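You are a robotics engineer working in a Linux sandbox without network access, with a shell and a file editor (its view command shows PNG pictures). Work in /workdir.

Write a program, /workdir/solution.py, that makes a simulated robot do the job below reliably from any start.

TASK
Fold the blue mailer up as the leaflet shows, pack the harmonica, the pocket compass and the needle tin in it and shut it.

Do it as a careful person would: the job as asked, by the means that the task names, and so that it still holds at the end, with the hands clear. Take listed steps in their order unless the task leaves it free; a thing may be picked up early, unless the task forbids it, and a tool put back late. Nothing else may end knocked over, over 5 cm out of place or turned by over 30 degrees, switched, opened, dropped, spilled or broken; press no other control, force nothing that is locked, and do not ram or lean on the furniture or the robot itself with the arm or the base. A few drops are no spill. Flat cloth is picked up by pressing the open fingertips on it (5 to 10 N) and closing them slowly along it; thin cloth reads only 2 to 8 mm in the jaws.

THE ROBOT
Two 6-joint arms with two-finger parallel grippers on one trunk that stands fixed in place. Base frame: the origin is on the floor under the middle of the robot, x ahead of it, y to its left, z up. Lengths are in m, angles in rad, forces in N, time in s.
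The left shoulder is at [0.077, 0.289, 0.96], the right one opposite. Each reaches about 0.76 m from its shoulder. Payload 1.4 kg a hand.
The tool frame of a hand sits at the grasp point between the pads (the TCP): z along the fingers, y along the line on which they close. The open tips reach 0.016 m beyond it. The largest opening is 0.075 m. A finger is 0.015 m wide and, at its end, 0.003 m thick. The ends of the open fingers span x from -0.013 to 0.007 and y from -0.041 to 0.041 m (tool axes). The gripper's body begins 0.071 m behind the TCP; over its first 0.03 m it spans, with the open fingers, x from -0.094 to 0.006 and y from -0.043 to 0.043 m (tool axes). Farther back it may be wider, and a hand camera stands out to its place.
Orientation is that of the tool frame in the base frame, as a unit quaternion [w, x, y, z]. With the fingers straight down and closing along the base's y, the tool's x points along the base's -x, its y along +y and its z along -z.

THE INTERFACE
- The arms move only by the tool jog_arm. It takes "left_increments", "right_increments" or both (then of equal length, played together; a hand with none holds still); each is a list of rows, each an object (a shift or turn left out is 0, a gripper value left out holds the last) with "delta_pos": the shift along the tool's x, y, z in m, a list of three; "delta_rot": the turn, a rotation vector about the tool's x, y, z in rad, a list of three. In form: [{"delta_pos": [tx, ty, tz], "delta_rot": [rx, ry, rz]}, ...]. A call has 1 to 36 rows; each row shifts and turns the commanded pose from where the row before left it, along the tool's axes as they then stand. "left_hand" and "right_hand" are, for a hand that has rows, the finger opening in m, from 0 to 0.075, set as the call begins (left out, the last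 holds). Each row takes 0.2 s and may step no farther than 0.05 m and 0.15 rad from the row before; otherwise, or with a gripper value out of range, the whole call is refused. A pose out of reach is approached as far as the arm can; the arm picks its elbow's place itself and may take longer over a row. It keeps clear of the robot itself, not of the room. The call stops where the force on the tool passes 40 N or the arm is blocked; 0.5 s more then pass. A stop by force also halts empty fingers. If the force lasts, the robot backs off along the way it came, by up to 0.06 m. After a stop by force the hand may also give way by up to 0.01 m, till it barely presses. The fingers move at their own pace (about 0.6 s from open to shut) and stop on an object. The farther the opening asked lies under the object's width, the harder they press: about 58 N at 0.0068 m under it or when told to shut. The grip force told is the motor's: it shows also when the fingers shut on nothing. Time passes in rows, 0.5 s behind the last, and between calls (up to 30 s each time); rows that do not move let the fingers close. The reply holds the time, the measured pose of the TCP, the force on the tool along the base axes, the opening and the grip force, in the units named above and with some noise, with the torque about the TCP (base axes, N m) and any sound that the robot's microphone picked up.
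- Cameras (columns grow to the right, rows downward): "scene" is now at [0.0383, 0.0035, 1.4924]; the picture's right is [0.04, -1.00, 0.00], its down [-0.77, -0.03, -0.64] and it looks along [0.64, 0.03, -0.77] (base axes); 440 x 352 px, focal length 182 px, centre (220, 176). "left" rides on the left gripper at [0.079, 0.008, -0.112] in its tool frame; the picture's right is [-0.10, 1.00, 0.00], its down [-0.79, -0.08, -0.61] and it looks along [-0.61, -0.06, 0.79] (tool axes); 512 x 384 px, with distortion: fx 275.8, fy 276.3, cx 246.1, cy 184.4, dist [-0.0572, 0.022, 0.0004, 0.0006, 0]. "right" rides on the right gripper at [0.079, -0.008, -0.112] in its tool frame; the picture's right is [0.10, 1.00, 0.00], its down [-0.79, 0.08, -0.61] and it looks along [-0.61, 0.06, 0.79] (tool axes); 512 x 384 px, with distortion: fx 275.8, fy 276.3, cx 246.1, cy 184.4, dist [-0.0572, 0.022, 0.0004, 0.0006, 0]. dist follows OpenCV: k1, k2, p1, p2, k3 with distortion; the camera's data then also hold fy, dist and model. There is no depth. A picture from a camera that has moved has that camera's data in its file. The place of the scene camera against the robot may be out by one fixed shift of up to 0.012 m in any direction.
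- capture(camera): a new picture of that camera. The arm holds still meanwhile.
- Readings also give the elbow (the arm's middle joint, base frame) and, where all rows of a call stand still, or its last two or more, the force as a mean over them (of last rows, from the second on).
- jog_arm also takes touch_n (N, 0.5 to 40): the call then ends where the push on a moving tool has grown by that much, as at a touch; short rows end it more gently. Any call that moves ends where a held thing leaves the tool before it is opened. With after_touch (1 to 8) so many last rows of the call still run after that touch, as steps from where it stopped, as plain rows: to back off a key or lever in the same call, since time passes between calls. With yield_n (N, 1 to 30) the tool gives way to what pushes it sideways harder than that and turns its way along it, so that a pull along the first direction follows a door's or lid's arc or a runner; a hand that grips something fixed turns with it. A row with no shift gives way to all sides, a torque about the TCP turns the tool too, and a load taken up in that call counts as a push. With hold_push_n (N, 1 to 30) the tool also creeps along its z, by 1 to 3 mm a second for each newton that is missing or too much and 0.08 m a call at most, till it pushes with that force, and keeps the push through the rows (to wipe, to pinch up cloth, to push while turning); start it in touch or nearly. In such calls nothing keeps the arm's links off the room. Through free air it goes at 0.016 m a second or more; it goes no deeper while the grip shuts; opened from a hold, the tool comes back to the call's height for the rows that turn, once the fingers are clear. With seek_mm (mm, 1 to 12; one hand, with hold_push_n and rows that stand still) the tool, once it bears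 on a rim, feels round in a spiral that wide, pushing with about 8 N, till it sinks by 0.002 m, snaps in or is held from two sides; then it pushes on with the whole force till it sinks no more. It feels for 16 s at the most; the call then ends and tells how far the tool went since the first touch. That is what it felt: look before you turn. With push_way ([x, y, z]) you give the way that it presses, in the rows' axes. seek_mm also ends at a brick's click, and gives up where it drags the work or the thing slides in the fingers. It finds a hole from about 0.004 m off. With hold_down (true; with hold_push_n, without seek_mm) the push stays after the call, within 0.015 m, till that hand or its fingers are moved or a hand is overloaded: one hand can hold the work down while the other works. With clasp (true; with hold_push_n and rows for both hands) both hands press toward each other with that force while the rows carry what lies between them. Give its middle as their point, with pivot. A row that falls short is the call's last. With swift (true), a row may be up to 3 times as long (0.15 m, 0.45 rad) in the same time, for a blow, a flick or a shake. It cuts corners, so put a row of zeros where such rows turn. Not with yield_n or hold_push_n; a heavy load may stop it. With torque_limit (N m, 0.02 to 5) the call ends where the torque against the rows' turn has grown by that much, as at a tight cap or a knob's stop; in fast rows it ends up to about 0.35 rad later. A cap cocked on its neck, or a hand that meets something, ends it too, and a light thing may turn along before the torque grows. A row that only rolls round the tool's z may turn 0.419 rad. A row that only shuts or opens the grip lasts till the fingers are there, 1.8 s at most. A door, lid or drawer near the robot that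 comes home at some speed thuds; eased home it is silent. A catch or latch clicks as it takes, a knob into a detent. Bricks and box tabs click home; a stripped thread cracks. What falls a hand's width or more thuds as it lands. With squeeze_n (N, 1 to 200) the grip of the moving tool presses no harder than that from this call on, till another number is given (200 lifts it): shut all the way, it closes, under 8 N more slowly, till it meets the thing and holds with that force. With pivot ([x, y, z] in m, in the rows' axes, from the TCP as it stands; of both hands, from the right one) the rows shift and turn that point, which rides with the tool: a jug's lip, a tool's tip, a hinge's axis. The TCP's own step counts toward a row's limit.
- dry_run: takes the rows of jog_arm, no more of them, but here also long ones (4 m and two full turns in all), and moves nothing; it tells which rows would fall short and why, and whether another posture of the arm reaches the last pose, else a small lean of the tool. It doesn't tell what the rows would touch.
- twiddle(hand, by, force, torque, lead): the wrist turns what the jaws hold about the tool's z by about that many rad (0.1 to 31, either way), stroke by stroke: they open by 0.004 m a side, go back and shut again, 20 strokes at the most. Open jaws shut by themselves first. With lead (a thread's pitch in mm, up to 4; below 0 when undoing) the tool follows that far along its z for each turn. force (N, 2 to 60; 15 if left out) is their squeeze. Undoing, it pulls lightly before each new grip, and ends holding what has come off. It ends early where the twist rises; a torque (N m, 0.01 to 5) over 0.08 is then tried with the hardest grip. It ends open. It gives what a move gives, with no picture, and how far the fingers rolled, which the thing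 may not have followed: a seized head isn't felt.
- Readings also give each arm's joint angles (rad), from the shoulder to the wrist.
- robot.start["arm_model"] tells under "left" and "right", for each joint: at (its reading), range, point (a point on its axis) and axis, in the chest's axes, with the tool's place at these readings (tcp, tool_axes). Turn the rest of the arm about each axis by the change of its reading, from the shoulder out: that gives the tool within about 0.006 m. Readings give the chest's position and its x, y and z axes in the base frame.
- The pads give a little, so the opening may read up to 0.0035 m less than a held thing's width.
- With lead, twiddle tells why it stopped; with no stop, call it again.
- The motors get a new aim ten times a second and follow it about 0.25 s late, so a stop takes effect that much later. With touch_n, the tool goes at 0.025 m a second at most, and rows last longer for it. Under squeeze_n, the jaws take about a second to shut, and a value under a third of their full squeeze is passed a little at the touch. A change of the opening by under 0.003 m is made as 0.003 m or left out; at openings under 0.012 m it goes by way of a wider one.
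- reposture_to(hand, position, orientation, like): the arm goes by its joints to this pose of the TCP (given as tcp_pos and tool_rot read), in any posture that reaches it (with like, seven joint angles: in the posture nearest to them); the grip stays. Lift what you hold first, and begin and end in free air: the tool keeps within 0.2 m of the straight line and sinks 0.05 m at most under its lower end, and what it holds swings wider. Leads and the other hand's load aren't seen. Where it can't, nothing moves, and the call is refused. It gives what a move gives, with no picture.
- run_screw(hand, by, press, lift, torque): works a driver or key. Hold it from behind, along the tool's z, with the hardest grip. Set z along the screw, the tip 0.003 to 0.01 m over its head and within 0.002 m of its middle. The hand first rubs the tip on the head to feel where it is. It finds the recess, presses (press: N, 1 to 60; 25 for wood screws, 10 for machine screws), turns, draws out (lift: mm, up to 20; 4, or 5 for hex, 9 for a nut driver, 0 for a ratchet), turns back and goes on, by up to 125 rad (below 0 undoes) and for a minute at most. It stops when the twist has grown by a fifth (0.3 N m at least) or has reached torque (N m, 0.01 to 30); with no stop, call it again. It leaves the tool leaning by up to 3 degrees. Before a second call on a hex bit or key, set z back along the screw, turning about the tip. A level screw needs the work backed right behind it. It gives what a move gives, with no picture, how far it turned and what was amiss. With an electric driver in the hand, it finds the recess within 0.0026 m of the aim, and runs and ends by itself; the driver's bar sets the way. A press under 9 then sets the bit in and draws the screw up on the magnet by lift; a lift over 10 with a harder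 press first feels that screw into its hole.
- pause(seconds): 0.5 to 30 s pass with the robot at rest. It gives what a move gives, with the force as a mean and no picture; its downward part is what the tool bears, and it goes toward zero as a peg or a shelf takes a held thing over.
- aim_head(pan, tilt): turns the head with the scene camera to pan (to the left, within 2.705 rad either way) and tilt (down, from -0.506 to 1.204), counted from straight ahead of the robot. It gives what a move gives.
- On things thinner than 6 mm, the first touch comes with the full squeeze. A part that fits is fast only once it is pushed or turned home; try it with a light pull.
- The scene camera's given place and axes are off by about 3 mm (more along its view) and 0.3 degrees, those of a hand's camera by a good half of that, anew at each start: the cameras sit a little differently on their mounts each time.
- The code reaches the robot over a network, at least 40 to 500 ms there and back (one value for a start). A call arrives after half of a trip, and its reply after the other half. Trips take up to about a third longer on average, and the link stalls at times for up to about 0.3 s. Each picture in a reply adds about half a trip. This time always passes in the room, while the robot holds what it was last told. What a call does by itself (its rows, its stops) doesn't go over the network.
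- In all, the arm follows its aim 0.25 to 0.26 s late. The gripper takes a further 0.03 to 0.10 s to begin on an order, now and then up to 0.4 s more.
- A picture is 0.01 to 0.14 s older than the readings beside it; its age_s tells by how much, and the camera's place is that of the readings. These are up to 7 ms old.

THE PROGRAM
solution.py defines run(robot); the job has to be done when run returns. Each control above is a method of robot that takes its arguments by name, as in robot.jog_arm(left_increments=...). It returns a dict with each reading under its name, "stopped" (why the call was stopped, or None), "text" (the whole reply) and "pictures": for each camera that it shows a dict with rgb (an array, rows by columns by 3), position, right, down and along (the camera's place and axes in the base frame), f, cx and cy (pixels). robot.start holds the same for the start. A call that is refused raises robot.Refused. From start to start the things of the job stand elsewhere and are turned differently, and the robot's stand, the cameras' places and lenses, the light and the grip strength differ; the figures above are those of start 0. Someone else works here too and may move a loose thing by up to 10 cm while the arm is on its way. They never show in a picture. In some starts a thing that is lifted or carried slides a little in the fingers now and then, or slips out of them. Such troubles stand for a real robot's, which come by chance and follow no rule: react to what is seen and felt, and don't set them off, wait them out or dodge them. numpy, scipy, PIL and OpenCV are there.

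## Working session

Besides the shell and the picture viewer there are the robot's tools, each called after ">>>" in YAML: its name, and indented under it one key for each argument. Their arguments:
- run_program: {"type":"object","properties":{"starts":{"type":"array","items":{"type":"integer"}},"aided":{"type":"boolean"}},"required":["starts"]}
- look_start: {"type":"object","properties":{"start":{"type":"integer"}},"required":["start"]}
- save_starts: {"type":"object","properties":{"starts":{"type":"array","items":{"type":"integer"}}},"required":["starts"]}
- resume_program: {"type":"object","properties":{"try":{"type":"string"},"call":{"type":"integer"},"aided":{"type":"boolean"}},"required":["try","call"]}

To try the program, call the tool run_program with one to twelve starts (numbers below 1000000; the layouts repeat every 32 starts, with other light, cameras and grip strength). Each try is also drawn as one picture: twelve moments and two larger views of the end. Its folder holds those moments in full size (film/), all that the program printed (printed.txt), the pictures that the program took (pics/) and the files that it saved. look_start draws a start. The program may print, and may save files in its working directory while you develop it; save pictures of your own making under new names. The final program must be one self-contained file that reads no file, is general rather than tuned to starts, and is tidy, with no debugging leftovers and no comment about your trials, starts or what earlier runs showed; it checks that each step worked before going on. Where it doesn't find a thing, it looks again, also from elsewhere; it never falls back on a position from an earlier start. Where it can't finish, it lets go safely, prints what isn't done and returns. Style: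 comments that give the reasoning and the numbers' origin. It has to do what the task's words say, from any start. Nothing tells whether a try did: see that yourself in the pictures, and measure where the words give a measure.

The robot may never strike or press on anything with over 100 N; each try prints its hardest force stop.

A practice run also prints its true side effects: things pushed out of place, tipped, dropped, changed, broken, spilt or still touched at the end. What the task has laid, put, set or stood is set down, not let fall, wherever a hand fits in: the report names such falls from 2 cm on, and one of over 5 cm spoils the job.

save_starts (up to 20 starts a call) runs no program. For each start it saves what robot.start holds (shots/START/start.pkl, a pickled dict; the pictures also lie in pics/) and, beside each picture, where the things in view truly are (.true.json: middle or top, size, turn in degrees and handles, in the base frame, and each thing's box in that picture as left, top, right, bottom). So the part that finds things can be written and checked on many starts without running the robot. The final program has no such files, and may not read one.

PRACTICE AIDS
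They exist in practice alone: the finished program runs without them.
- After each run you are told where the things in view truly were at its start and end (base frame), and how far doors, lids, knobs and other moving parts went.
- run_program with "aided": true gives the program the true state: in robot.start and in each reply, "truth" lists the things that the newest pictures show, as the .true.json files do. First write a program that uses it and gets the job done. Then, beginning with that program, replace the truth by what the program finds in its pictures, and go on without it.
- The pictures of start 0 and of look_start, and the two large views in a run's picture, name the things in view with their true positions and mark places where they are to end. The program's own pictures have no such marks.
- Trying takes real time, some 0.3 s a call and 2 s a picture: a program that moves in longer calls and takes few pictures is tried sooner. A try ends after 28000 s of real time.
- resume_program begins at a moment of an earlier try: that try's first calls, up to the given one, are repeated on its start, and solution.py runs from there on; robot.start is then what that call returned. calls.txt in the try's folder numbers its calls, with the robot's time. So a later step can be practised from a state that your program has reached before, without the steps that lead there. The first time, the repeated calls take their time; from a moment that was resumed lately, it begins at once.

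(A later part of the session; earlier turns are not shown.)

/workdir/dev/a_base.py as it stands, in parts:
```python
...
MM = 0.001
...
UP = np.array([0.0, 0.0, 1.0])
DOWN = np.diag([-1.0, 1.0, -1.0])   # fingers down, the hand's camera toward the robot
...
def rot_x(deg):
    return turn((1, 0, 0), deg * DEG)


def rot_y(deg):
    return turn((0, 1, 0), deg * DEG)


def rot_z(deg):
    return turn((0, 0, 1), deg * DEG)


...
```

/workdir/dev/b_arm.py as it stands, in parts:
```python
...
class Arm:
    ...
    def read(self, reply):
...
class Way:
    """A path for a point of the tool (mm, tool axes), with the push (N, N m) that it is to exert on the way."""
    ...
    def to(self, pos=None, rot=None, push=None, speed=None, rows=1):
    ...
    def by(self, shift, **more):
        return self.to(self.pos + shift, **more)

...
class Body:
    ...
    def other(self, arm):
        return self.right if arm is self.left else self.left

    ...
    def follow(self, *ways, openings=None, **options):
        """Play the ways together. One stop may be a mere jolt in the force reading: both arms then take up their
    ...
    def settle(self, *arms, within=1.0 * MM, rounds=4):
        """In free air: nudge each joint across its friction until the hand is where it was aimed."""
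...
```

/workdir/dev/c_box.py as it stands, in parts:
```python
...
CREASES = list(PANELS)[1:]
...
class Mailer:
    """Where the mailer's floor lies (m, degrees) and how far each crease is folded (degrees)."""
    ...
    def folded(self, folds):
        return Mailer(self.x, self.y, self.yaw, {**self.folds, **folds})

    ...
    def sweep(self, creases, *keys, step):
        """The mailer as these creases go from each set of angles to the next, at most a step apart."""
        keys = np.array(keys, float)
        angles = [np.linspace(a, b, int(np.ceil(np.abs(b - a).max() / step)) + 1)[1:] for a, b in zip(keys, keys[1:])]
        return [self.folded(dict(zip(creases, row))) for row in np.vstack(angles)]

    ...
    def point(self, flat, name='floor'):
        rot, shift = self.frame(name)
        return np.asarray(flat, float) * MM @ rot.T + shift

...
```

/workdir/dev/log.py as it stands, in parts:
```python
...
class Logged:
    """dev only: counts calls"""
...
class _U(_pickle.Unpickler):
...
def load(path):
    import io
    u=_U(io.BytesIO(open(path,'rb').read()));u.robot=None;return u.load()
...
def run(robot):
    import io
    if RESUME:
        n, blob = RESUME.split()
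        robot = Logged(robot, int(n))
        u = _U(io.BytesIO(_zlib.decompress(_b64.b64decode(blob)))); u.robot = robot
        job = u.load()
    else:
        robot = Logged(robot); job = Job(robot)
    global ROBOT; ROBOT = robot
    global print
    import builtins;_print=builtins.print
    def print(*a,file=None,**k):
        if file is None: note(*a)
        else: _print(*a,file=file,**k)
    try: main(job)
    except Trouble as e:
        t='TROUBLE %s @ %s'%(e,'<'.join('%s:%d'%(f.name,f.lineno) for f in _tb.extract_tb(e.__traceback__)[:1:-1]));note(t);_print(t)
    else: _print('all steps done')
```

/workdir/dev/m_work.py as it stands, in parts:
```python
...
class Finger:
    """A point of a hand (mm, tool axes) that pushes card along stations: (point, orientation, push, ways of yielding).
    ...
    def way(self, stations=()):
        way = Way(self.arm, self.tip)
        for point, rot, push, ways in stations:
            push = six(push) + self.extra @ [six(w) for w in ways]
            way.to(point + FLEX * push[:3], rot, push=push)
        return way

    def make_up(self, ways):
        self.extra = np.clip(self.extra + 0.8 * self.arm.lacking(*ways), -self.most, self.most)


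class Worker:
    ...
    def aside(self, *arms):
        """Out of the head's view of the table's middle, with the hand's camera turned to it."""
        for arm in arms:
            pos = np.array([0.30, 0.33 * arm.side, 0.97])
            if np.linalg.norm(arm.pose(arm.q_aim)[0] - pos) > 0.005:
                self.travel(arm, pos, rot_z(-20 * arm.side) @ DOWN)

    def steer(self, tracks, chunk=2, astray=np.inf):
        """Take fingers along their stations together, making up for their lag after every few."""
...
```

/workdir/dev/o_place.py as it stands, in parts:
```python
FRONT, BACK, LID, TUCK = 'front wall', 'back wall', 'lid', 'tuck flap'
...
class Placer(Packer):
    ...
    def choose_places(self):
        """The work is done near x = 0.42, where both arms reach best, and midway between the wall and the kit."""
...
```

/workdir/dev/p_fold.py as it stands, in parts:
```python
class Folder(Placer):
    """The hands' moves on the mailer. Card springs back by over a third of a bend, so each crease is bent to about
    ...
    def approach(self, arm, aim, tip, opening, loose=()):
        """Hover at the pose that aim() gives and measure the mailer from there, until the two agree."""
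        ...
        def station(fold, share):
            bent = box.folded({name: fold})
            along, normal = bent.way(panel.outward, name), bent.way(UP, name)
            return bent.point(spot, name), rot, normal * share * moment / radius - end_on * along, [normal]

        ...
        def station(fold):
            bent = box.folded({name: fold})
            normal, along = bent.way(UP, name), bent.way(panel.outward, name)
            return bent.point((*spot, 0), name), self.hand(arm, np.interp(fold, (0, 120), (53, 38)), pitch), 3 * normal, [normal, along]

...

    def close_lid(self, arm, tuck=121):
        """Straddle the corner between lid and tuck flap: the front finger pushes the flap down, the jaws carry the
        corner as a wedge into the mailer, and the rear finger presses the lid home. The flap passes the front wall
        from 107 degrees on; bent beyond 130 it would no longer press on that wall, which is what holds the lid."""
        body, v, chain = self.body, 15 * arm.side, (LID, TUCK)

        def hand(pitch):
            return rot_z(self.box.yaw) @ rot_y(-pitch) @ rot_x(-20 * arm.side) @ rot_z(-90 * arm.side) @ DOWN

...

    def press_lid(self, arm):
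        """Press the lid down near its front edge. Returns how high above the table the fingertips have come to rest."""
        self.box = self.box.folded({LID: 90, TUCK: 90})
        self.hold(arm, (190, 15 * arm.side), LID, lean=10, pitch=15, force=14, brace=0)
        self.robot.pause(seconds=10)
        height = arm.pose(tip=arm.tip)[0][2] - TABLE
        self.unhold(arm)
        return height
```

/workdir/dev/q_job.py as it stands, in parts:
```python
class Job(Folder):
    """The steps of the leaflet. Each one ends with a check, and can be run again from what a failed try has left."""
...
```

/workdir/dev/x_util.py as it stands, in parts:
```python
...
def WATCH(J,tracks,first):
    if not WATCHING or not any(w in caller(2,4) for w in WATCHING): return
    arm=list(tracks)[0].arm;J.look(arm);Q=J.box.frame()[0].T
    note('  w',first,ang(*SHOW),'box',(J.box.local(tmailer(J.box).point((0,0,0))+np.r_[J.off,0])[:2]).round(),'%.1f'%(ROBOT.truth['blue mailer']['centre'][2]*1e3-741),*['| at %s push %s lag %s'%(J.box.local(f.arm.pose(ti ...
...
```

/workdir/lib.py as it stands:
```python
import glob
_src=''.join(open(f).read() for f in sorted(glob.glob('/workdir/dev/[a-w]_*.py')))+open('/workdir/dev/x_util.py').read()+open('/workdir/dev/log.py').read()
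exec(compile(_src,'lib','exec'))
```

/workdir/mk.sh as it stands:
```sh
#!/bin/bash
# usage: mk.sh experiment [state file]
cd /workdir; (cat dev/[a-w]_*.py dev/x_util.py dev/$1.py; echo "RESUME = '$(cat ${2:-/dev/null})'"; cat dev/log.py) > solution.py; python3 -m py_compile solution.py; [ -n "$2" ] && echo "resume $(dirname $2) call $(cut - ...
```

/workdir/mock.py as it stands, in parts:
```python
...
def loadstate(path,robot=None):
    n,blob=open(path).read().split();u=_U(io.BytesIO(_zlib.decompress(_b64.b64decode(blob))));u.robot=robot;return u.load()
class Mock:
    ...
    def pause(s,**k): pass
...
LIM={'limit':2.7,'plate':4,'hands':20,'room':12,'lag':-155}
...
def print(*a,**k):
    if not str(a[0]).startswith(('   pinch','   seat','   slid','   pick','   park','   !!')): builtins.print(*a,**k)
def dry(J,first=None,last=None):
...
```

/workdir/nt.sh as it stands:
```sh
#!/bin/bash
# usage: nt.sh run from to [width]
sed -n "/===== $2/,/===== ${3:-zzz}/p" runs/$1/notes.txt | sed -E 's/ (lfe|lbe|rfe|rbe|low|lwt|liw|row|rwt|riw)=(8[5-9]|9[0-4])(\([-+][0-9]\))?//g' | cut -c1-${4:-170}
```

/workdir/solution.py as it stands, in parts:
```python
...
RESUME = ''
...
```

```bash
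cd /workdir && python3 - <<'E'
import re
p='dev/p_fold.py';s=open(p).read()
a=s.index("    def close_lid(");b=s.index("    def press_lid(")
new='''    def back_up(self, arm):
        """Set the shut fingertips behind the back wall, as a stop that keeps the mailer from sliding away."""
        tip = (5, 0, 13)

        def behind(out, back):
            rot = self.hand(arm, 55, -4)
            return self.box.point((53 + out, 0, 48)) - back * rot[:, 2], rot

        self.aside(self.body.other(arm))
        self.approach(arm, lambda: behind(30, 0.03), tip, 0)
        self.body.follow(Way(arm, tip).to(*behind(10, 0), speed=0.012))
        self.body.settle(arm, within=1.5 * MM, rounds=2)
        self.body.follow(Way(arm, tip).to(*behind(0, 0), speed=0.003))

    def close_lid(self, arm, tuck=117):
        """Straddle the corner between lid and tuck flap: the front finger pushes the flap down, the jaws carry the
        corner as a wedge into the mailer, and the rear finger presses the lid home. The flap passes the front wall
        from 107 degrees on, and at 115 it meets the wings. Bent beyond 130 it would no longer press on that wall,
        which is what holds the lid."""
        body, v, chain = self.body, 8 * arm.side, (LID, TUCK)

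        def hand(pitch):
            return rot_z(self.box.yaw) @ rot_y(-pitch) @ rot_x(-20 * arm.side) @ rot_z(-90 * arm.side) @ DOWN

        def on_tuck(bent, force, pitch=1, closing=0):
            normal, out = bent.way(UP, TUCK), np.interp(bent.folds[TUCK], (50, 110, tuck), (37, 44, 40))
            return (bent.point((214.1 + out, v, 0), TUCK), hand(pitch), force * normal + closing * bent.way(UP, LID),
                    [normal, bent.way((1, 0, 0), TUCK)])

        def wedge(fold):
            return on_tuck(self.box.folded({LID: fold, TUCK: tuck}), 4.5, 1 + fold / 2, min(1.5, fold / 10))

        def on_lid(fold, pitch, force):
            bent = self.box.folded({LID: fold})
            normal = bent.way(UP, LID)
            return bent.point((214.1 - 42, v, 0), LID), hand(pitch), force * normal, [normal, bent.way((1, 0, 0), LID)]

        def jaws(gap, side, station):
            finger.tip = (2, side * arm.side * gap / 2, 16)
            body.follow(finger.way([station] * 2), openings={arm: gap * MM})
            WATCH(self, {finger: 0}, gap)
            finger.make_up(station[3])

        finger = Finger(arm, (2, -arm.side * 26, 16), (3, 2.5))
        self.back_up(body.other(arm))
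        self.approach(arm, lambda: (on_tuck(self.box, 0)[0] + 0.04 * UP, hand(10)), finger.tip, 0.052)
        lid, first = (self.box.folds[name] for name in chain)
        body.follow(Way(arm, finger.tip).to(on_tuck(self.box, 0)[0] + 0.01 * UP, hand(1), speed=0.008))
        body.settle(arm, within=1.5 * MM, rounds=3)
        self.steer({finger: [on_tuck(bent, min(2.5, (bent.folds[TUCK] - first) / 8)) for bent in self.box.sweep(chain, (lid, first), (lid + 2, 90), (0, 110), step=4)]})
        finger = Finger(arm, finger.tip, (1.5, 4))
        jaws(40, -1, wedge(2))
        self.steer({finger: [wedge(fold) for fold in [*range(4, 46, 3), *range(46, 69, 2), 68, 68]]})
        finger = Finger(arm, finger.tip, (5, 2.5))
        for gap, pitch in ((48, 24), (54, 14), (66, 8)):
            jaws(gap, 1, on_lid(69, pitch, 2.5))
        self.steer({finger: [on_lid(fold, 8, 4) for fold in [*range(72, 94, 3), 94, 94]]})
        self.robot.pause(seconds=5)
        body.follow(Way(arm, finger.tip).by(0.06 * UP, push=np.zeros(3), speed=0.004))
        self.box = self.box.folded({LID: 90, TUCK: 90})

'''
open(p,'w').write(s[:a]+new+s[b:])
E
./mk.sh e1; cat > m2.py <<'E'
import sys
exec(open('mock.py').read().split("if __name__")[0])
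LIM['limit']=6;LIM['hands']=40
for p in ['runs/068_start22/state_take_stock.txt']:
  for x,y in ((0.395,0.08),(0.415,0.08),(0.43,0.08),(0.395,0.05)):
    print('###',x,y);J=loadstate(p);J.choose_places();J.done=13
    for t in J.things: t.pos=None
    J.box=Mailer(*J.lengthwise,{k:90 for k in CREASES if k not in (LID,TUCK,'right lid wing')}).folded({LID:-6,TUCK:16})
    _mv=Folder.move_to;Job.move_to=lambda s,a,pl:_mv(s,a,(x,y,0))
    print(dry(J))
E
python3 m2.py 2>&1 | tail -80
```

```text
### 0.395 0.08
   edge 0.330 C 0.430 -0.030 span [-520.  520.]
   lid height 65.9
     ! limit l 3 travel<aside
True
### 0.415 0.08
   edge 0.330 C 0.430 -0.030 span [-520.  520.]
   lid height 65.9
     ! limit l 3 travel<aside
True
### 0.43 0.08
   edge 0.330 C 0.430 -0.030 span [-520.  520.]
   lid height 65.9
     ! limit l 3 travel<aside
True
### 0.395 0.05
   edge 0.330 C 0.430 -0.030 span [-520.  520.]
   lid height 65.9
True
```

```bash
cd /workdir && cat > mk.sh <<'E'
#!/bin/bash
# usage: mk.sh experiment [state files]
cd /workdir; e=$1; shift
(cat dev/[a-w]_*.py dev/x_util.py dev/$e.py; echo "RESUME = ["; for f in "$@"; do echo "'$(cat $f)',"; done; echo "]"; cat dev/log.py) > solution.py; python3 -m py_compile solution.py
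for f in "$@"; do echo "resume $(dirname $f) call $(cut -d' ' -f1 $f)"; done
E
python3 - <<'E'
p='dev/log.py';s=open(p).read()
old=s[s.index("        n, blob = RESUME.split()"):s.index("    else:\n        robot = Logged(robot); job")]
new='''        raw, tries = robot, []
        for entry in RESUME:
            n, blob = entry.split()
            robot = Logged(raw, int(n))
            u = _U(io.BytesIO(_zlib.decompress(_b64.b64decode(blob)))); u.robot = robot
            job = u.load()
            tries.append((sum(np.linalg.norm(a.read_pos - raw.start[a.hand + '_tcp_pos']) for a in job.arms) if 'left_tcp_pos' in raw.start else 0, job, robot))
        _, job, robot = min(tries, key=lambda t: t[0])
'''
open(p,'w').write(s.replace(old,new))
E
cat lib.py | head -20; tail -3 runs/076_start32/calls.txt | cut -c1-150; for s in 32 35 33 38; do n=$(cut -d' ' -f1 runs/076_start$s/state_right_wing.txt); grep -E "^ *$n[ :.]" runs/076_start$s/calls.txt | cut -c1-100; done
./mk.sh e1 runs/076_start{32,35,33,38}/state_right_wing.txt
```

```text
import glob
_src=''.join(open(f).read() for f in sorted(glob.glob('/workdir/dev/[a-w]_*.py')))+open('/workdir/dev/x_util.py').read()+open('/workdir/dev/log.py').read()
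exec(compile(_src,'lib','exec'))
1679 1858.1 s capture
1680 1858.2 s capture
1681 1859.7 s jog_arm
1172 1449.4 s jog_arm
1144 1646.8 s jog_arm
1095 1495.8 s jog_arm
1256 1509.3 s jog_arm
resume runs/076_start32 call 1172
resume runs/076_start35 call 1144
resume runs/076_start33 call 1095
resume runs/076_start38 call 1256
```

>>> resume_program:
  try: "runs/076_start32"
  call: 1172
  aided: true

```text
start 32: the program ran to its end; ended at 1556 s after 105 calls; force stops 0; side effects: none; picture: runs/077_start32/film.png
truly, at the start (base frame, m): blue mailer middle [0.397, 0.024, 0.741], turned -75.0 degrees; harmonica middle [0.457, -0.278, 0.748], turned -58.0 degrees; blue mailer inside top [0.401, 0.025, 0.743], turned -75.0 degrees; pocket compass middle [0.553, -0.219, 0.748], turned 12.0 degrees; needle tin middle [0.441, 0.24, 0.748], turned -14.0 degrees; blue mailer left front ear middle [0.29, 0.106, 0.741], turned to -0.0 degrees (shut 90.0, open 0.0); blue mailer left outer wall middle [0.365, 0.14, 0.741], turned to -0.0 degrees (shut 90.0, open 0.0); blue mailer left wall top middle [0.356, 0.173, 0.741], turned to -0.0 degrees (shut 90.0, open 0.0); blue mailer left inner wall middle [0.347, 0.206, 0.741], turned to -0.0 degrees (shut 90.0, open 0.0); blue mailer right front ear middle [0.346, -0.101, 0.741], turned to -0.0 degrees (shut 90.0, open 0.0); blue mailer right inner wall middle [0.447, -0.158, 0.741], turned to -0.0 degrees (shut 90.0, open 0.0); blue mailer right wall top middle [0.438, -0.126, 0.741], turned to -0.0 degrees (shut 90.0, open 0.0); blue mailer front wall middle [0.317, 0.002, 0.741], turned to 0.0 degrees (shut 90.0, open 0.0); blue mailer right outer wall middle [0.428, -0.092, 0.741], turned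 to -0.0 degrees (shut 90.0, open 0.0); blue mailer left back ear middle [0.447, 0.149, 0.741], turned to 0.0 degrees (shut 90.0, open 0.0); blue mailer back wall middle [0.477, 0.046, 0.741], turned to -0.0 degrees (shut 90.0, open 0.0)
truly, at the end (base frame, m): blue mailer left wall top middle [0.399, 0.165, 0.804], turned to 92.4 degrees (shut 90.0, open 0.0); blue mailer left outer wall middle [0.399, 0.168, 0.773], turned to 89.6 degrees (shut 90.0, open 0.0); blue mailer left inner wall middle [0.4, 0.161, 0.774], turned to 87.0 degrees (shut 90.0, open 0.0); blue mailer left lid wing middle [0.401, 0.155, 0.779], turned to 94.1 degrees (shut 90.0, open 0.0); blue mailer lid middle [0.401, 0.08, 0.802], turned to 91.5 degrees (shut 90.0, open 0.0); blue mailer front wall middle [0.349, 0.079, 0.773], turned to 89.2 degrees (shut 90.0, open 0.0); blue mailer tuck flap middle [0.352, 0.079, 0.772], turned to 88.1 degrees (shut 90.0, open 0.0); copper shield can middle [0.405, -0.57, 0.773], turned -90.0 degrees; blue mailer back wall middle [0.452, 0.081, 0.773], turned to 91.2 degrees (shut 90.0, open 0.0); blue mailer right wall top middle [0.402, -0.005, 0.804], turned to 92.9 degrees (shut 90.0, open 0.0); silvered amplifier tube middle [0.527, -0.582, 0.79], turned -90.0 degrees; blue mailer right lid wing middle [0.403, 0.007, 0.779], turned to 99.4 degrees (shut 90.0, open 0.0); blue mailer right outer wall middle [0.402, -0.009, 0.773], turned to 89.6 degrees (shut 90.0, open 0.0); blue mailer right inner wall middle [0.402, -0.001, 0.774], turned to 86.4 degrees (shut 90.0, open 0.0); copper shield can middle [0.405, -0.66, 0.773], turned -90.0 degrees; silvered amplifier tube middle [0.593, -0.549, 0.79], turned -90.0 degrees
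truly, parts that move: blue mailer left front ear turns from 90 (shut) to 0 (open) degrees: -0 at the start, -26.8 to 146.3 on the way, 89.4 at the end; blue mailer left outer wall turns from 90 (shut) to 0 (open) degrees: -0 at the start, -0 to 90.4 on the way, 89.6 at the end; blue mailer left wall top turns from 90 (shut) to 0 (open) degrees: -0 at the start, -0.1 to 98.4 on the way, 92.4 at the end; blue mailer left inner wall turns from 90 (shut) to 0 (open) degrees: -0 at the start, -0.1 to 109.9 on the way, 87 at the end; blue mailer right front ear turns from 90 (shut) to 0 (open) degrees: -0 at the start, -26.8 to 142.7 on the way, 89.4 at the end; blue mailer right inner wall turns from 90 (shut) to 0 (open) degrees: -0 at the start, -0.1 to 110.4 on the way, 86.4 at the end; blue mailer right wall top turns from 90 (shut) to 0 (open) degrees: -0 at the start, -0 to 99.6 on the way, 92.9 at the end; blue mailer front wall turns from 90 (shut) to 0 (open) degrees: 0 at the start, 0 to 146.1 on the way, 89.2 at the end
all steps done
```

```bash
cd /workdir; ls runs | tail -3; ./nt.sh $(ls runs | tail -1) shut "" 150 | sed -E 's/fw=9[01] bw=9[01] //; s/llw=[0-9]+ rlw=[0-9]+ //' | head -70
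```

```text
076_start35
076_start38
077_start32
1172 ===== shut
1179 M back_up<close_lid err 0 -1 -0.4 (prior -0 -1 0.0) l=-6 tf=49 llw=94(+13) rlw=100 misfit 0.02
1190 M close_lid<shut err 2 1 -0.0 (prior 1 -1 0.6) l=-6 tf=49(-5) llw=94(+14) rlw=100 misfit 0.06
1197   w 0 l=-4 tf=60 box [-2. -1.] 0.0 | at [ 25  12 190] push [-0.6  0.  -0.7] lag [ 6 -4 -1]
1199   w 2 l=-4 tf=66 box [-2. -1.] 0.0 | at [ 23  11 186] push [-0.3 -0.  -1.7] lag [ 4 -3  0]
1201   w 4 l=-4 tf=72 box [-2. -1.] 0.0 | at [ 20  11 182] push [ 0.1 -0.  -2.3] lag [ 2 -3  0]
1203   w 6 l=-4 tf=78 box [-2. -1.] 0.0 | at [ 19  11 177] push [ 0.6  0.  -2.2] lag [ 0 -3  0]
1205   w 8 l=-4 tf=83 box [-2. -1.] 0.0 | at [ 18  11 174] push [ 1.   0.  -2.2] lag [-2 -3 -2]
1207   w 10 l=-4 tf=90 box [-2. -1.] 0.0 | at [ 17  11 169] push [ 1.1 -0.  -2.5] lag [-3 -3 -2]
1209   w 12 l=-3 tf=97 box [-2. -1.] 0.0 | at [ 15  11 163] push [ 1.3  0.  -3. ] lag [-4 -3 -3]
1211   w 14 l=-2 tf=110 box [-2. -1.] 0.0 | at [ 16  11 155] push [ 1.6 -0.  -3.6] lag [-5 -3 -1]
1213   w 16 l=-0 tf=115 box [-2. -1.] 0.0 | at [ 14  11 149] push [ 1.4 -0.  -3.8] lag [-4 -3  1]
1215   w 40 l=-2 tf=115 box [-2. -1.] 0.0 | at [ 17  11 150] push [ 2.  -0.  -3.9] lag [-4 -3 -5]
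1217   w 0 l=10 tf=115 box [-2. -1.] 0.0 | at [  1  11 141] push [ 1.7  0.  -5.1] lag [ 5 -3  0]
1219   w 2 l=13 tf=115 box [-2. -1.] 0.0 | at [ -4  11 138] push [ 2.1  0.  -5.3] lag [ 2 -3 -2]
1221   w 4 l=17 tf=115 box [-2. -1.] 0.0 | at [-10  11 134] push [ 2.3 -0.  -5.3] lag [ 1 -3 -4]
1223   w 6 l=28 tf=115 box [-2. -1.] 0.0 | at [-22  12 122] push [ 2.4  0.  -5.6] lag [ 6 -4  2]
1225   w 8 l=31 tf=115 box [-2. -1.] 0.0 | at [-24  12 118] push [ 3.1 -0.  -5.1] lag [ 3 -4 -2]
1227   w 10 l=38 tf=115 box [-2. -1.] 0.0 | at [-31  12 108] push [ 3.3  0.  -5.4] lag [ 4 -4  0]
1229   w 12 l=43 tf=115 box [-2. -1.] 0.0 | at [-35  11 101] push [ 3.7  0.  -5.5] lag [ 4 -3 -2]
1231   w 14 l=47 tf=115 box [-1. -1.] 0.0 | at [-37  11  94] push [ 3.8 -0.  -6.3] lag [ 4 -3 -2]
1233   w 16 l=51 tf=115 box [ 0. -2.] 0.0 | at [-38  10  89] push [ 4.2  0.  -6.3] lag [ 3 -2 -4]
1235   w 18 l=54 tf=115 box [ 1. -2.] 0.0 | at [-37  10  85] push [ 4.6 -0.  -5.9] lag [ 1 -2 -6]
1237   w 20 l=62 tf=115 box [ 4. -3.] 0.0 | at [-37   9  75] push [ 5.  -0.  -5.6] lag [-1 -1 -2]
1239   w 22 l=67 tf=115 box [ 4. -3.] 0.0 | at [-37   9  69] push [ 5.4 -0.  -5.2] lag [-1 -1 -2]
1241   w 24 l=70 tf=115 box [ 5. -3.] 0.0 | at [-36   9  64] push [ 5.8  0.  -4.9] lag [-2 -1 -3]
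1243   w 26 l=70 tf=115 box [ 5. -3.] 0.0 | at [-36   9  64] push [ 5.8  0.  -4.9] lag [-2 -1 -3]
1245   w 48 fw=89 bw=91 l=68 tf=105 box [ 5. -3.] 0.0 | at [-2  8 88] push [-0.9  0.  -2.3] lag [ 0  0 -2]
1247   w 54 fw=89 bw=91 l=70 tf=104 box [ 3. -3.] 0.0 | at [-3  9 84] push [-0.5  0.  -3. ] lag [ 1 -1  2]
1249   w 66 fw=89 bw=91 l=73 tf=102 box [ 1. -2.] 0.0 | at [-5 10 82] push [-0.7  0.  -2.5] lag [ 3 -2  4]
1251   w 0 fw=89 bw=91 l=77 tf=100 box [ 0. -2.] 0.0 | at [-7  9 78] push [-1.2  0.  -2.8] lag [ 3 -1  2]
1253   w 2 fw=89 bw=91 l=81 tf=98 box [ 0. -2.] 0.0 | at [-8  9 74] push [-0.6  0.  -2.8] lag [ 3 -1  0]
1255   w 4 fw=89 bw=91 l=88 tf=92 box [ 0. -2.] 0.0 | at [-9 10 67] push [ 0.2 -0.  -3.2] lag [ 3 -2  1]
1257   w 6 fw=89 bw=91 l=92 tf=88 box [ 0. -2.] 0.0 | at [-8  9 63] push [ 1.   0.  -3.3] lag [ 2 -1 -1]
1259   w 8 fw=89 bw=91 l=92 tf=88 box [ 0. -2.] 0.0 | at [-9  9 63] push [ 1.8  0.  -4.3] lag [ 3 -1 -2]
1268 M hold<press_lid err 0 2 -0.1 (prior -0 2 -2.0) fw=89 bw=91 l=92 tf=88(-4) llw=94(+14) rlw=99 misfit 0.03
1273    lid height 61.4
1277 M check<shut err -0 -0 -0.2 (prior 0 2 -0.1) fw=89 bw=91 l=92(+3) tf=88(-5) llw=94(+14) rlw=99 misfit 0.01
1277 == checkpoint shut t None
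```

View /workdir/runs/077_start32/film.png

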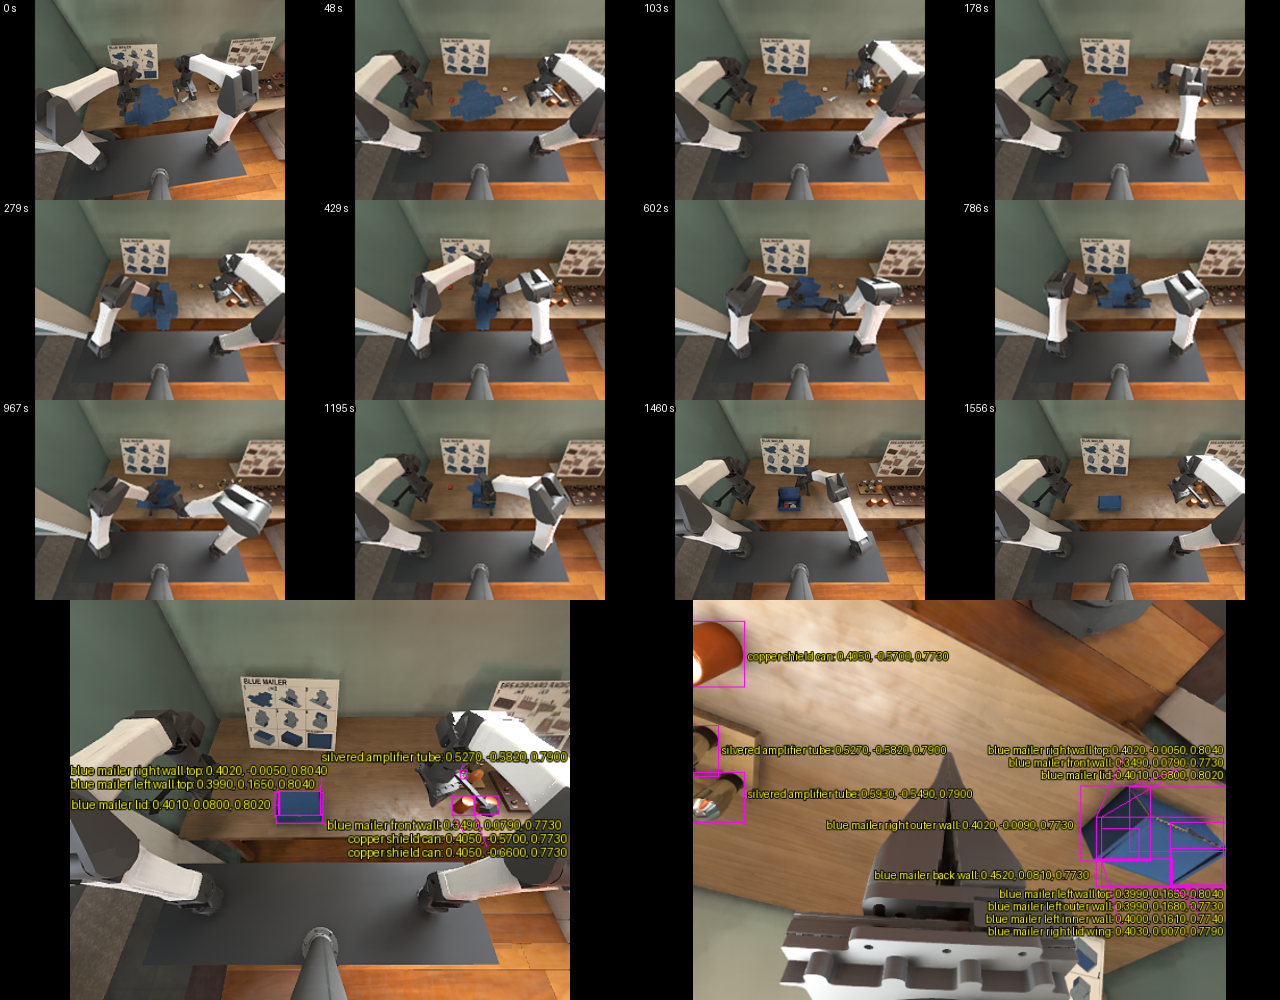

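```bash
cd /workdir && ./nt.sh 076_start35 take_stock shut 190 | grep -v '^[0-9]* == check' | cut -c1-175
```

```text
0 ===== take_stock
82    calibration: median miss 0.09 px, 3480 marks
82    found harmonica 1.06 [ 500. -219.] -30
82    found pocket compass 1.04 [ 359. -312.] 0.0
82    found needle tin 0.90 [377. 450.] -30
82 off [-1.3  1.7]
82 F ('h', array([1., 0.])) ('pc', array([ 2., -2.])) ('nt', array([-1., -3.]))
82    edge 0.285 C 0.420 0.018 span [-475.  570.]
82 ===== lay_out
87 S harmonica 0.92 [1.3 0.3] 0
96    pick harmonica right gap 0.0
104 S harmonica 0.33 [-1.7 -1.7] 2
107 S harmonica 1.00 [ 1.3 -0.7] 0
117    pick harmonica right gap 26.4
120 H harmonica 0.14 -2.8 true -3.3 z -2.2 tilt 0
120    park harmonica [ 580. -340.]
129 S harmonica 1.01 [ 1.3 -1.7] 0
134 S pocket compass 1.00 [-0.4 -0.3] 0
134    loop err -2.0
139 S pocket compass 1.05 [ 1.6 -1.3] 0
139    loop err 8.0
150    pick pocket compass right gap 46.8
152 H pocket compass 0.41 -1.9 true -2.3 z -1.9 tilt 0
152    park pocket compass [ 350. -390.]
161 S pocket compass 1.05 [-0.3 -2.1] 0
161    loop err -2.0
168 M slide<place_blank err -0 -0 0.4 (prior 0 0 0.4)  misfit 0.01
174 M slide<place_blank err 1 -1 0.2 (prior -11 -23 10.2)  misfit 0.01
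181 M slide<place_blank err 0 -1 0.2 (prior 1 -1 0.2)  misfit 0.01
187 M slide<place_blank err -0 -1 0.4 (prior 3 -5 5.6)  misfit 0.01
194 M slide<place_blank err -1 -1 0.4 (prior -0 -1 0.4)  misfit 0.01
200 M slide<place_blank err 0 -2 0.1 (prior 7 -5 9.0)  misfit 0.01
207 M slide<place_blank err 0 -1 0.2 (prior 0 -2 0.1)  misfit 0.01
213 M slide<place_blank err 1 -1 0.5 (prior 6 -2 5.0)  misfit 0.01
220 M slide<place_blank err -0 -1 0.5 (prior 1 -1 0.5)  misfit 0.01
226 M slide<place_blank err -0 -1 0.4 (prior 5 -1 3.0)  misfit 0.01
226 ===== start_front
233 M hold<start_flap err -1 -1 0.2 (prior -0 -1 0.4)  misfit 0.00
244 M lift<start_flap err 0 -1 0.4 (prior -0 -1 0.2)  misfit 0.01
261 M start_flap<start_front err 1 1 0.4 (prior -1 -1 0.4) fw=17(-5) misfit 0.01
269 M hold<start_front err -1 -1 0.2 (prior 1 1 0.4) fw=17 misfit 0.00
280 M tilt_up<start_front err 0 3 0.3 (prior -1 -1 0.2) fw=17 misfit 0.01
298 M check<start_front err 2 4 0.3 (prior 0 3 0.3) fw=28 lfe=0(-3) rfe=0(-4) misfit 0.01
299 ===== fold_back
305 M hold<start_flap err 0 0 0.5 (prior 2 4 0.3) fw=28 lfe=0(-4) rfe=0(-4) misfit 0.00
315 M lift<start_flap err -2 -2 0.4 (prior 0 0 0.5) fw=28 lfe=0(-4) rfe=0(-4) misfit 0.00
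333 M start_flap<fold_back err 0 -3 0.9 (prior -2 -2 0.4) fw=28 tf=20(-6) lfe=0(-5) rfe=0(-4) misfit 0.00
340 M hold<fold_back err 1 0 0.7 (prior 0 -2 0.9) fw=28 tf=20 lfe=0(-6) misfit 0.01
349 M scoop<raise_lid err -1 -1 0.6 (prior 1 0 0.7) fw=28 tf=20 lfe=0(-6) misfit 0.01
357    pinch tuck flap left 2.2
384 M push_wall<fold_back err -0 -2 -0.3 (prior -1 -5 -0.4) fw=28 bw=42(-3) l=1(+3) tf=17 lfe=0(-6) misfit 0.00
401    >> 562.2 the right forearm leant on something, up to 4 N
402    >> 563.4 the right forearm leant on something, up to 4 N
403    >> 564.6 the right forearm leant on something, up to 4 N
408    >> 585.3 the right forearm leant on something, up to 4 N
415 M check<fold_back err -0 -0 -0.1 (prior -0 -1 -0.3) fw=27 bw=85(-4) l=-9(+8) tf=19 lfe=0(-6) lbe=-13 llw=0(+3) rbe=-13 misfit 0.01
415 ===== fold_front
422 M hold<fold_front err -2 -1 -0.1 (prior -0 -0 -0.1) fw=27 bw=85 l=-9 tf=19 lbe=-13(+4) rbe=-13 misfit 0.01
432 M push_wall<fold_front err 0 -3 0.4 (prior -2 -1 -0.1) fw=27(-6) bw=85 l=-9 tf=19(+3) lbe=-13 rbe=-13 misfit 0.02
462 M check<fold_front err 0 -3 0.3 (prior 0 -3 0.4) fw=84(+4) bw=85 l=-9 tf=19 lbe=-12 rfe=-1(-13) rbe=-12 misfit 0.01
462 ===== right_ears
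468 M pinch<pinch_front err -1 -1 0.1 (prior 0 -3 0.3) fw=84 bw=85 l=-9(-3) tf=19(+5) lbe=-12(+4) rfe=-1(-7) rbe=-12 misfit 0.01
476    pinch front wall left 2.5
488 M push_flap<fold_ears err 0 -1 0.6 (prior 1 -1 0.0) fw=90 bw=78 l=-9 tf=19(+5) lbe=-12 rfe=-1(-5) rbe=-12 misfit 0.01
523 M check<fold_ears err 1 -2 0.4 (prior 0 -1 0.6) fw=91 bw=78 l=-9 tf=19(+3) lbe=-12 rbe=-12 misfit 0.01
529 M push_flap<fold_ears err -1 -1 0.3 (prior 1 -2 0.4) fw=91 bw=78 l=-9 tf=19(+4) lbe=-12 rbe=-12 misfit 0.01
564 M check<fold_ears err 1 -2 0.7 (prior 0 -2 0.3) fw=91 bw=72 l=-9 tf=19(+4) lbe=-12 rfe=70(+13) misfit 0.01
567 ===== left_ears
574 M pinch<pinch_front err 0 -2 0.2 (prior 4 -3 0.7) fw=84(+3) bw=72 l=-9 tf=19(+7) lbe=-12 rfe=70(+12) misfit 0.02
584    pinch front wall right 2.5
596 M push_flap<fold_ears err 0 -1 -0.2 (prior -1 -0 0.0) fw=90 bw=73 l=-9 tf=19 lbe=-12 rfe=70(+12) misfit 0.02
628 M check<fold_ears err 1 -1 -0.3 (prior 0 0 -0.2) fw=89 bw=73 l=-9 tf=19 lbe=-12 rfe=71(+12) misfit 0.01
633 M push_flap<fold_ears err -0 -1 -0.1 (prior 1 -1 -0.3) fw=89 bw=73 l=-9 tf=19(+3) lbe=-12 rfe=71(+12) misfit 0.01
668 M check<fold_ears err 0 -0 -0.2 (prior -0 -0 -0.1) fw=89 bw=70 l=-9 tf=19 rfe=71(+12) misfit 0.01
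671 ===== right_side
678 M pinch<pinch_ear err 0 -1 0.1 (prior 0 -0 -0.2) fw=85(+6) bw=70 l=-9 tf=19(+5) rfe=71(+12) misfit 0.03
687    pinch left back ear left 2.2
695 M tilt_up<fold_side err -1 -0 0.2 (prior -1 0 -0.9) fw=84(+6) bw=90 l=-9 tf=19 rfe=71(+12) misfit 0.01
729 M roll_in<fold_side err -4 0 -0.3 (prior -1 1 0.2) fw=79(+11) bw=88 l=-9 tf=19(+3) row=42(-3) misfit 0.03
759   r {'rows': 3, 'opening': 0} riw=110.4 rwt=69.7.1 fw=82.2 bw=88.7 grip 52.0 gap 8.4 [ 29.9 -85.5  20.2] lean 0.2 F [-2.3 -0.6  4.4]
762   r {'rows': 1} riw=110.3 rwt=69.8.2 fw=82.2 bw=88.7 grip 52.1 gap 8.4 [ 28.2 -86.6  18. ] lean 0.9 F [-0.9  1.1  9.6]
764   r {'rows': 3, 'opening': 0.012} riw=100.4 rwt=79.6.7 fw=82.2 bw=88.7 grip 0.2 gap 12.4 [ 23.6 -88.   11.4] lean 1.8 F [1.6 2.2 7.6]
765    >> 1103.1 heard: click
767   r {'rows': 3}.9.5.4 fw=82.2 bw=88.8 grip 6.1 gap 13.6 [ 21.  -89.    6.7] lean 6.1 F [-3.2 -1.2 25.3]
776 M check<fold_side err -1 1 -0.0 (prior -5 0 0.7) fw=88(-5) bw=90 l=-9 tf=19(+4) misfit 0.03
776 ===== left_side
783 M pinch<pinch_side err 1 1 0.4 (prior -1 1 -0.0) fw=88 bw=90 l=-9 tf=19(+5)(+10) misfit 0.03
793    pinch floor right 8.7
803 M tilt_up<fold_side err 1 -2 0.5 (prior 5 2 0.0) fw=88(+7) bw=90 l=-9 tf=19(+3) misfit 0.03
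837 M roll_in<fold_side err -3 -0 0.9 (prior 4 0 0.5) fw=89(+10) bw=90 l=-9 tf=19(+3)(+10) low=42 misfit 0.04
865   r {'rows': 3, 'opening': 0} liw=84.4 lwt=81.7 fw=88.7.4 bw=89.8 grip 45.0 gap 18.0 [32.1 78.  26.5] lean -1.6 F [-5.6  5.   9.1]
868   r {'rows': 1}.6 lwt=79.0 fw=88.7.4 bw=89.8 grip 39.7 gap 17.0 [29.6 78.4 23.7] lean -1.3 F [-3.1  2.  13.9]
870   r {'rows': 3, 'opening': 0.012}.9 lwt=77.4 fw=88.7.4 bw=89.8 grip 29.9 gap 16.4 [29.9 79.3 23.6] lean -1.1 F [-2.7  1.3 13.4]
871    >> 1236.3 stopped in row 6 (left hand): the held thing left the tool; the commanded pose is now the measured one
871    .. left ahead 124 mm 24 deg [-1.  7.  3. 13. -2. -2.]
873    .. left ahead 116 mm 22 deg [-1.  6.  3. 13. -2. -1.]
874    .. left ahead 116 mm 22 deg [-1.  6.  3. 12. -2. -1.]
875   r {'rows': 3} liw=107.2 lwt=69.2 fw=88.6.4 bw=89.7 grip 5.9 gap 13.3 [29.9 82.4 12. ] lean 3.6 F [-4.  -0.6 23.4]
878   r {'rows': 3, 'opening': 0} liw=110.1 lwt=70.0 fw=88.7.0 bw=88.5 grip 38.7 gap 8.4 [24.3 83.2 17.1] lean 0.0 F [ 1.2 -0.9 -1. ]
881   r {'rows': 1} liw=109.8 lwt=70.4 fw=88.7.0 bw=88.5 grip 38.9 gap 8.7 [20.9 85.1 13.7] lean 0.6 F [ 3.8 -4.7  2.6]
882    >> 1249.0 heard: click
883   r {'rows': 3, 'opening': 0.012}.1.3 fw=88.7.6 bw=88.6 grip 3.7 gap 12.1 [14.3 89.5  9.9] lean 2.6 F [ 2.7 -3.4  6.1]
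886   r {'rows': 3}.2.2 fw=88.8.4 bw=88.8 grip 11.1 gap 13.6 [10.6 93.3  1.1] lean 7.4 F [-2.9  0.5 28.5]
887    >> 1255.2 stopped in row 2 (left hand): the held thing left the tool; the commanded pose is now the measured one
897 M check<fold_side err -0 0 0.4 (prior 0 -1 -0.1) fw=89(+5) bw=89 l=-8 tf=19(+4) llw=0(-3) misfit 0.03
897 ===== harmonica
902 M put_in<insist err 2 -2 0.7 (prior 2 -5 3.4) fw=89 bw=89 l=-8 tf=19(+6) misfit 0.02
907 S harmonica 0.90 [ 3.3 -0.7] 0
919    pick harmonica right gap 26.4
922 H harmonica 0.21 6.8 true 0.4 z 0.9 tilt 1
938 B harmonica 0.73 [26.2 -7.4] -90 true [28.1 -7.5 11. ]
938 ===== compass
942 M put_in<insist err 1 -2 0.1 (prior -0 -2 -0.3) fw=89 bw=89 l=-8 tf=19(+7) misfit 0.03
947 S pocket compass 1.04 [-0.3 -3.1] 0
947    loop err -7.0
955    pick pocket compass right gap 46.8
957 H pocket compass 0.31 -1.9 true -1.9 z -3.6 tilt 0
971 B pocket compass 0.94 [-15.5 -30.3] 132.150425248072 true [-15.5 -28.3  11. ]
971 ===== tin
975 M put_in<insist err 2 -2 0.1 (prior 1 -2 0.1) fw=89 bw=89 l=-8 tf=19(+7) misfit 0.06
978 S needle tin 0.81 [-0.7  1.3] -1
987    pick needle tin left gap 35.3
989 H needle tin 0.18 -3.1 true 1.2 z -3.2 tilt 0
1003 B needle tin 0.88 [-12.5  29.8] 0 true [-8.5 29.9 11. ]
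1003 ===== left_wing
1009 M pinch<pinch_tuck err 3 2 0.7 (prior 2 -2 0.1) fw=89 bw=89 l=-9(+3) tf=19(-4) llw=0(-5) misfit 0.16
1012 M pinch<pinch_tuck err 3 2 0.8 (prior 2 -2 0.1) fw=89 bw=89 l=-9(+3) tf=19(-4) llw=0(-5) misfit 0.17
1022    pinch tuck flap right 2.2
1027 M push_flap<fold_wing err 2 -0 0.2 (prior 3 3 -0.2) fw=89 bw=90 l=-8 tf=18 rlw=-0(+3) misfit 0.12
1030 M push_flap<fold_wing err 3 -0 -0.3 (prior 3 3 -0.2) fw=89 bw=90 l=-8(+3) tf=18(-3) misfit 0.11
1065 M check<fold_wing err 1 2 -0.7 (prior 2 4 -0.3) fw=90 bw=90 l=-8 tf=18 llw=102 misfit 0.10
1068 M check<fold_wing err 1 2 -0.7 (prior 2 4 -0.3) fw=90 bw=90 l=-8 tf=18 llw=102 misfit 0.10
1071 ===== right_wing
1077 M pinch<pinch_tuck err 3 -2 -1.3 (prior 1 2 -0.7) fw=90 bw=90 l=-8(+4) tf=18(-3) llw=102(+7) rlw=-0(-4) misfit 0.11
1080 M pinch<pinch_tuck err 3 -2 -1.3 (prior 1 2 -0.7) fw=90 bw=90 l=-8(+4) tf=18(-4) llw=102(+7) rlw=-0(-4) misfit 0.12
1088    pinch tuck flap left 2.2
1094 M push_flap<fold_wing err 4 -1 -0.7 (prior 2 -3 -0.3) fw=90 bw=90 l=-8(+4) tf=18(-3) llw=102(+7) misfit 0.06
1129 M check<fold_wing err 1 -2 0.1 (prior 1 -5 -0.7) fw=90 bw=90 l=-8(+3) tf=17 llw=102(+7) rlw=101(-7) misfit 0.05
1137    >> 1629.6 stopped in row 24 (left hand): the arm was blocked; the commanded pose is now the measured one
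1138    >> 1631.9 stopped in row 5 (left hand): the arm was blocked; the commanded pose is now the measured one
1144 ===== shut
```

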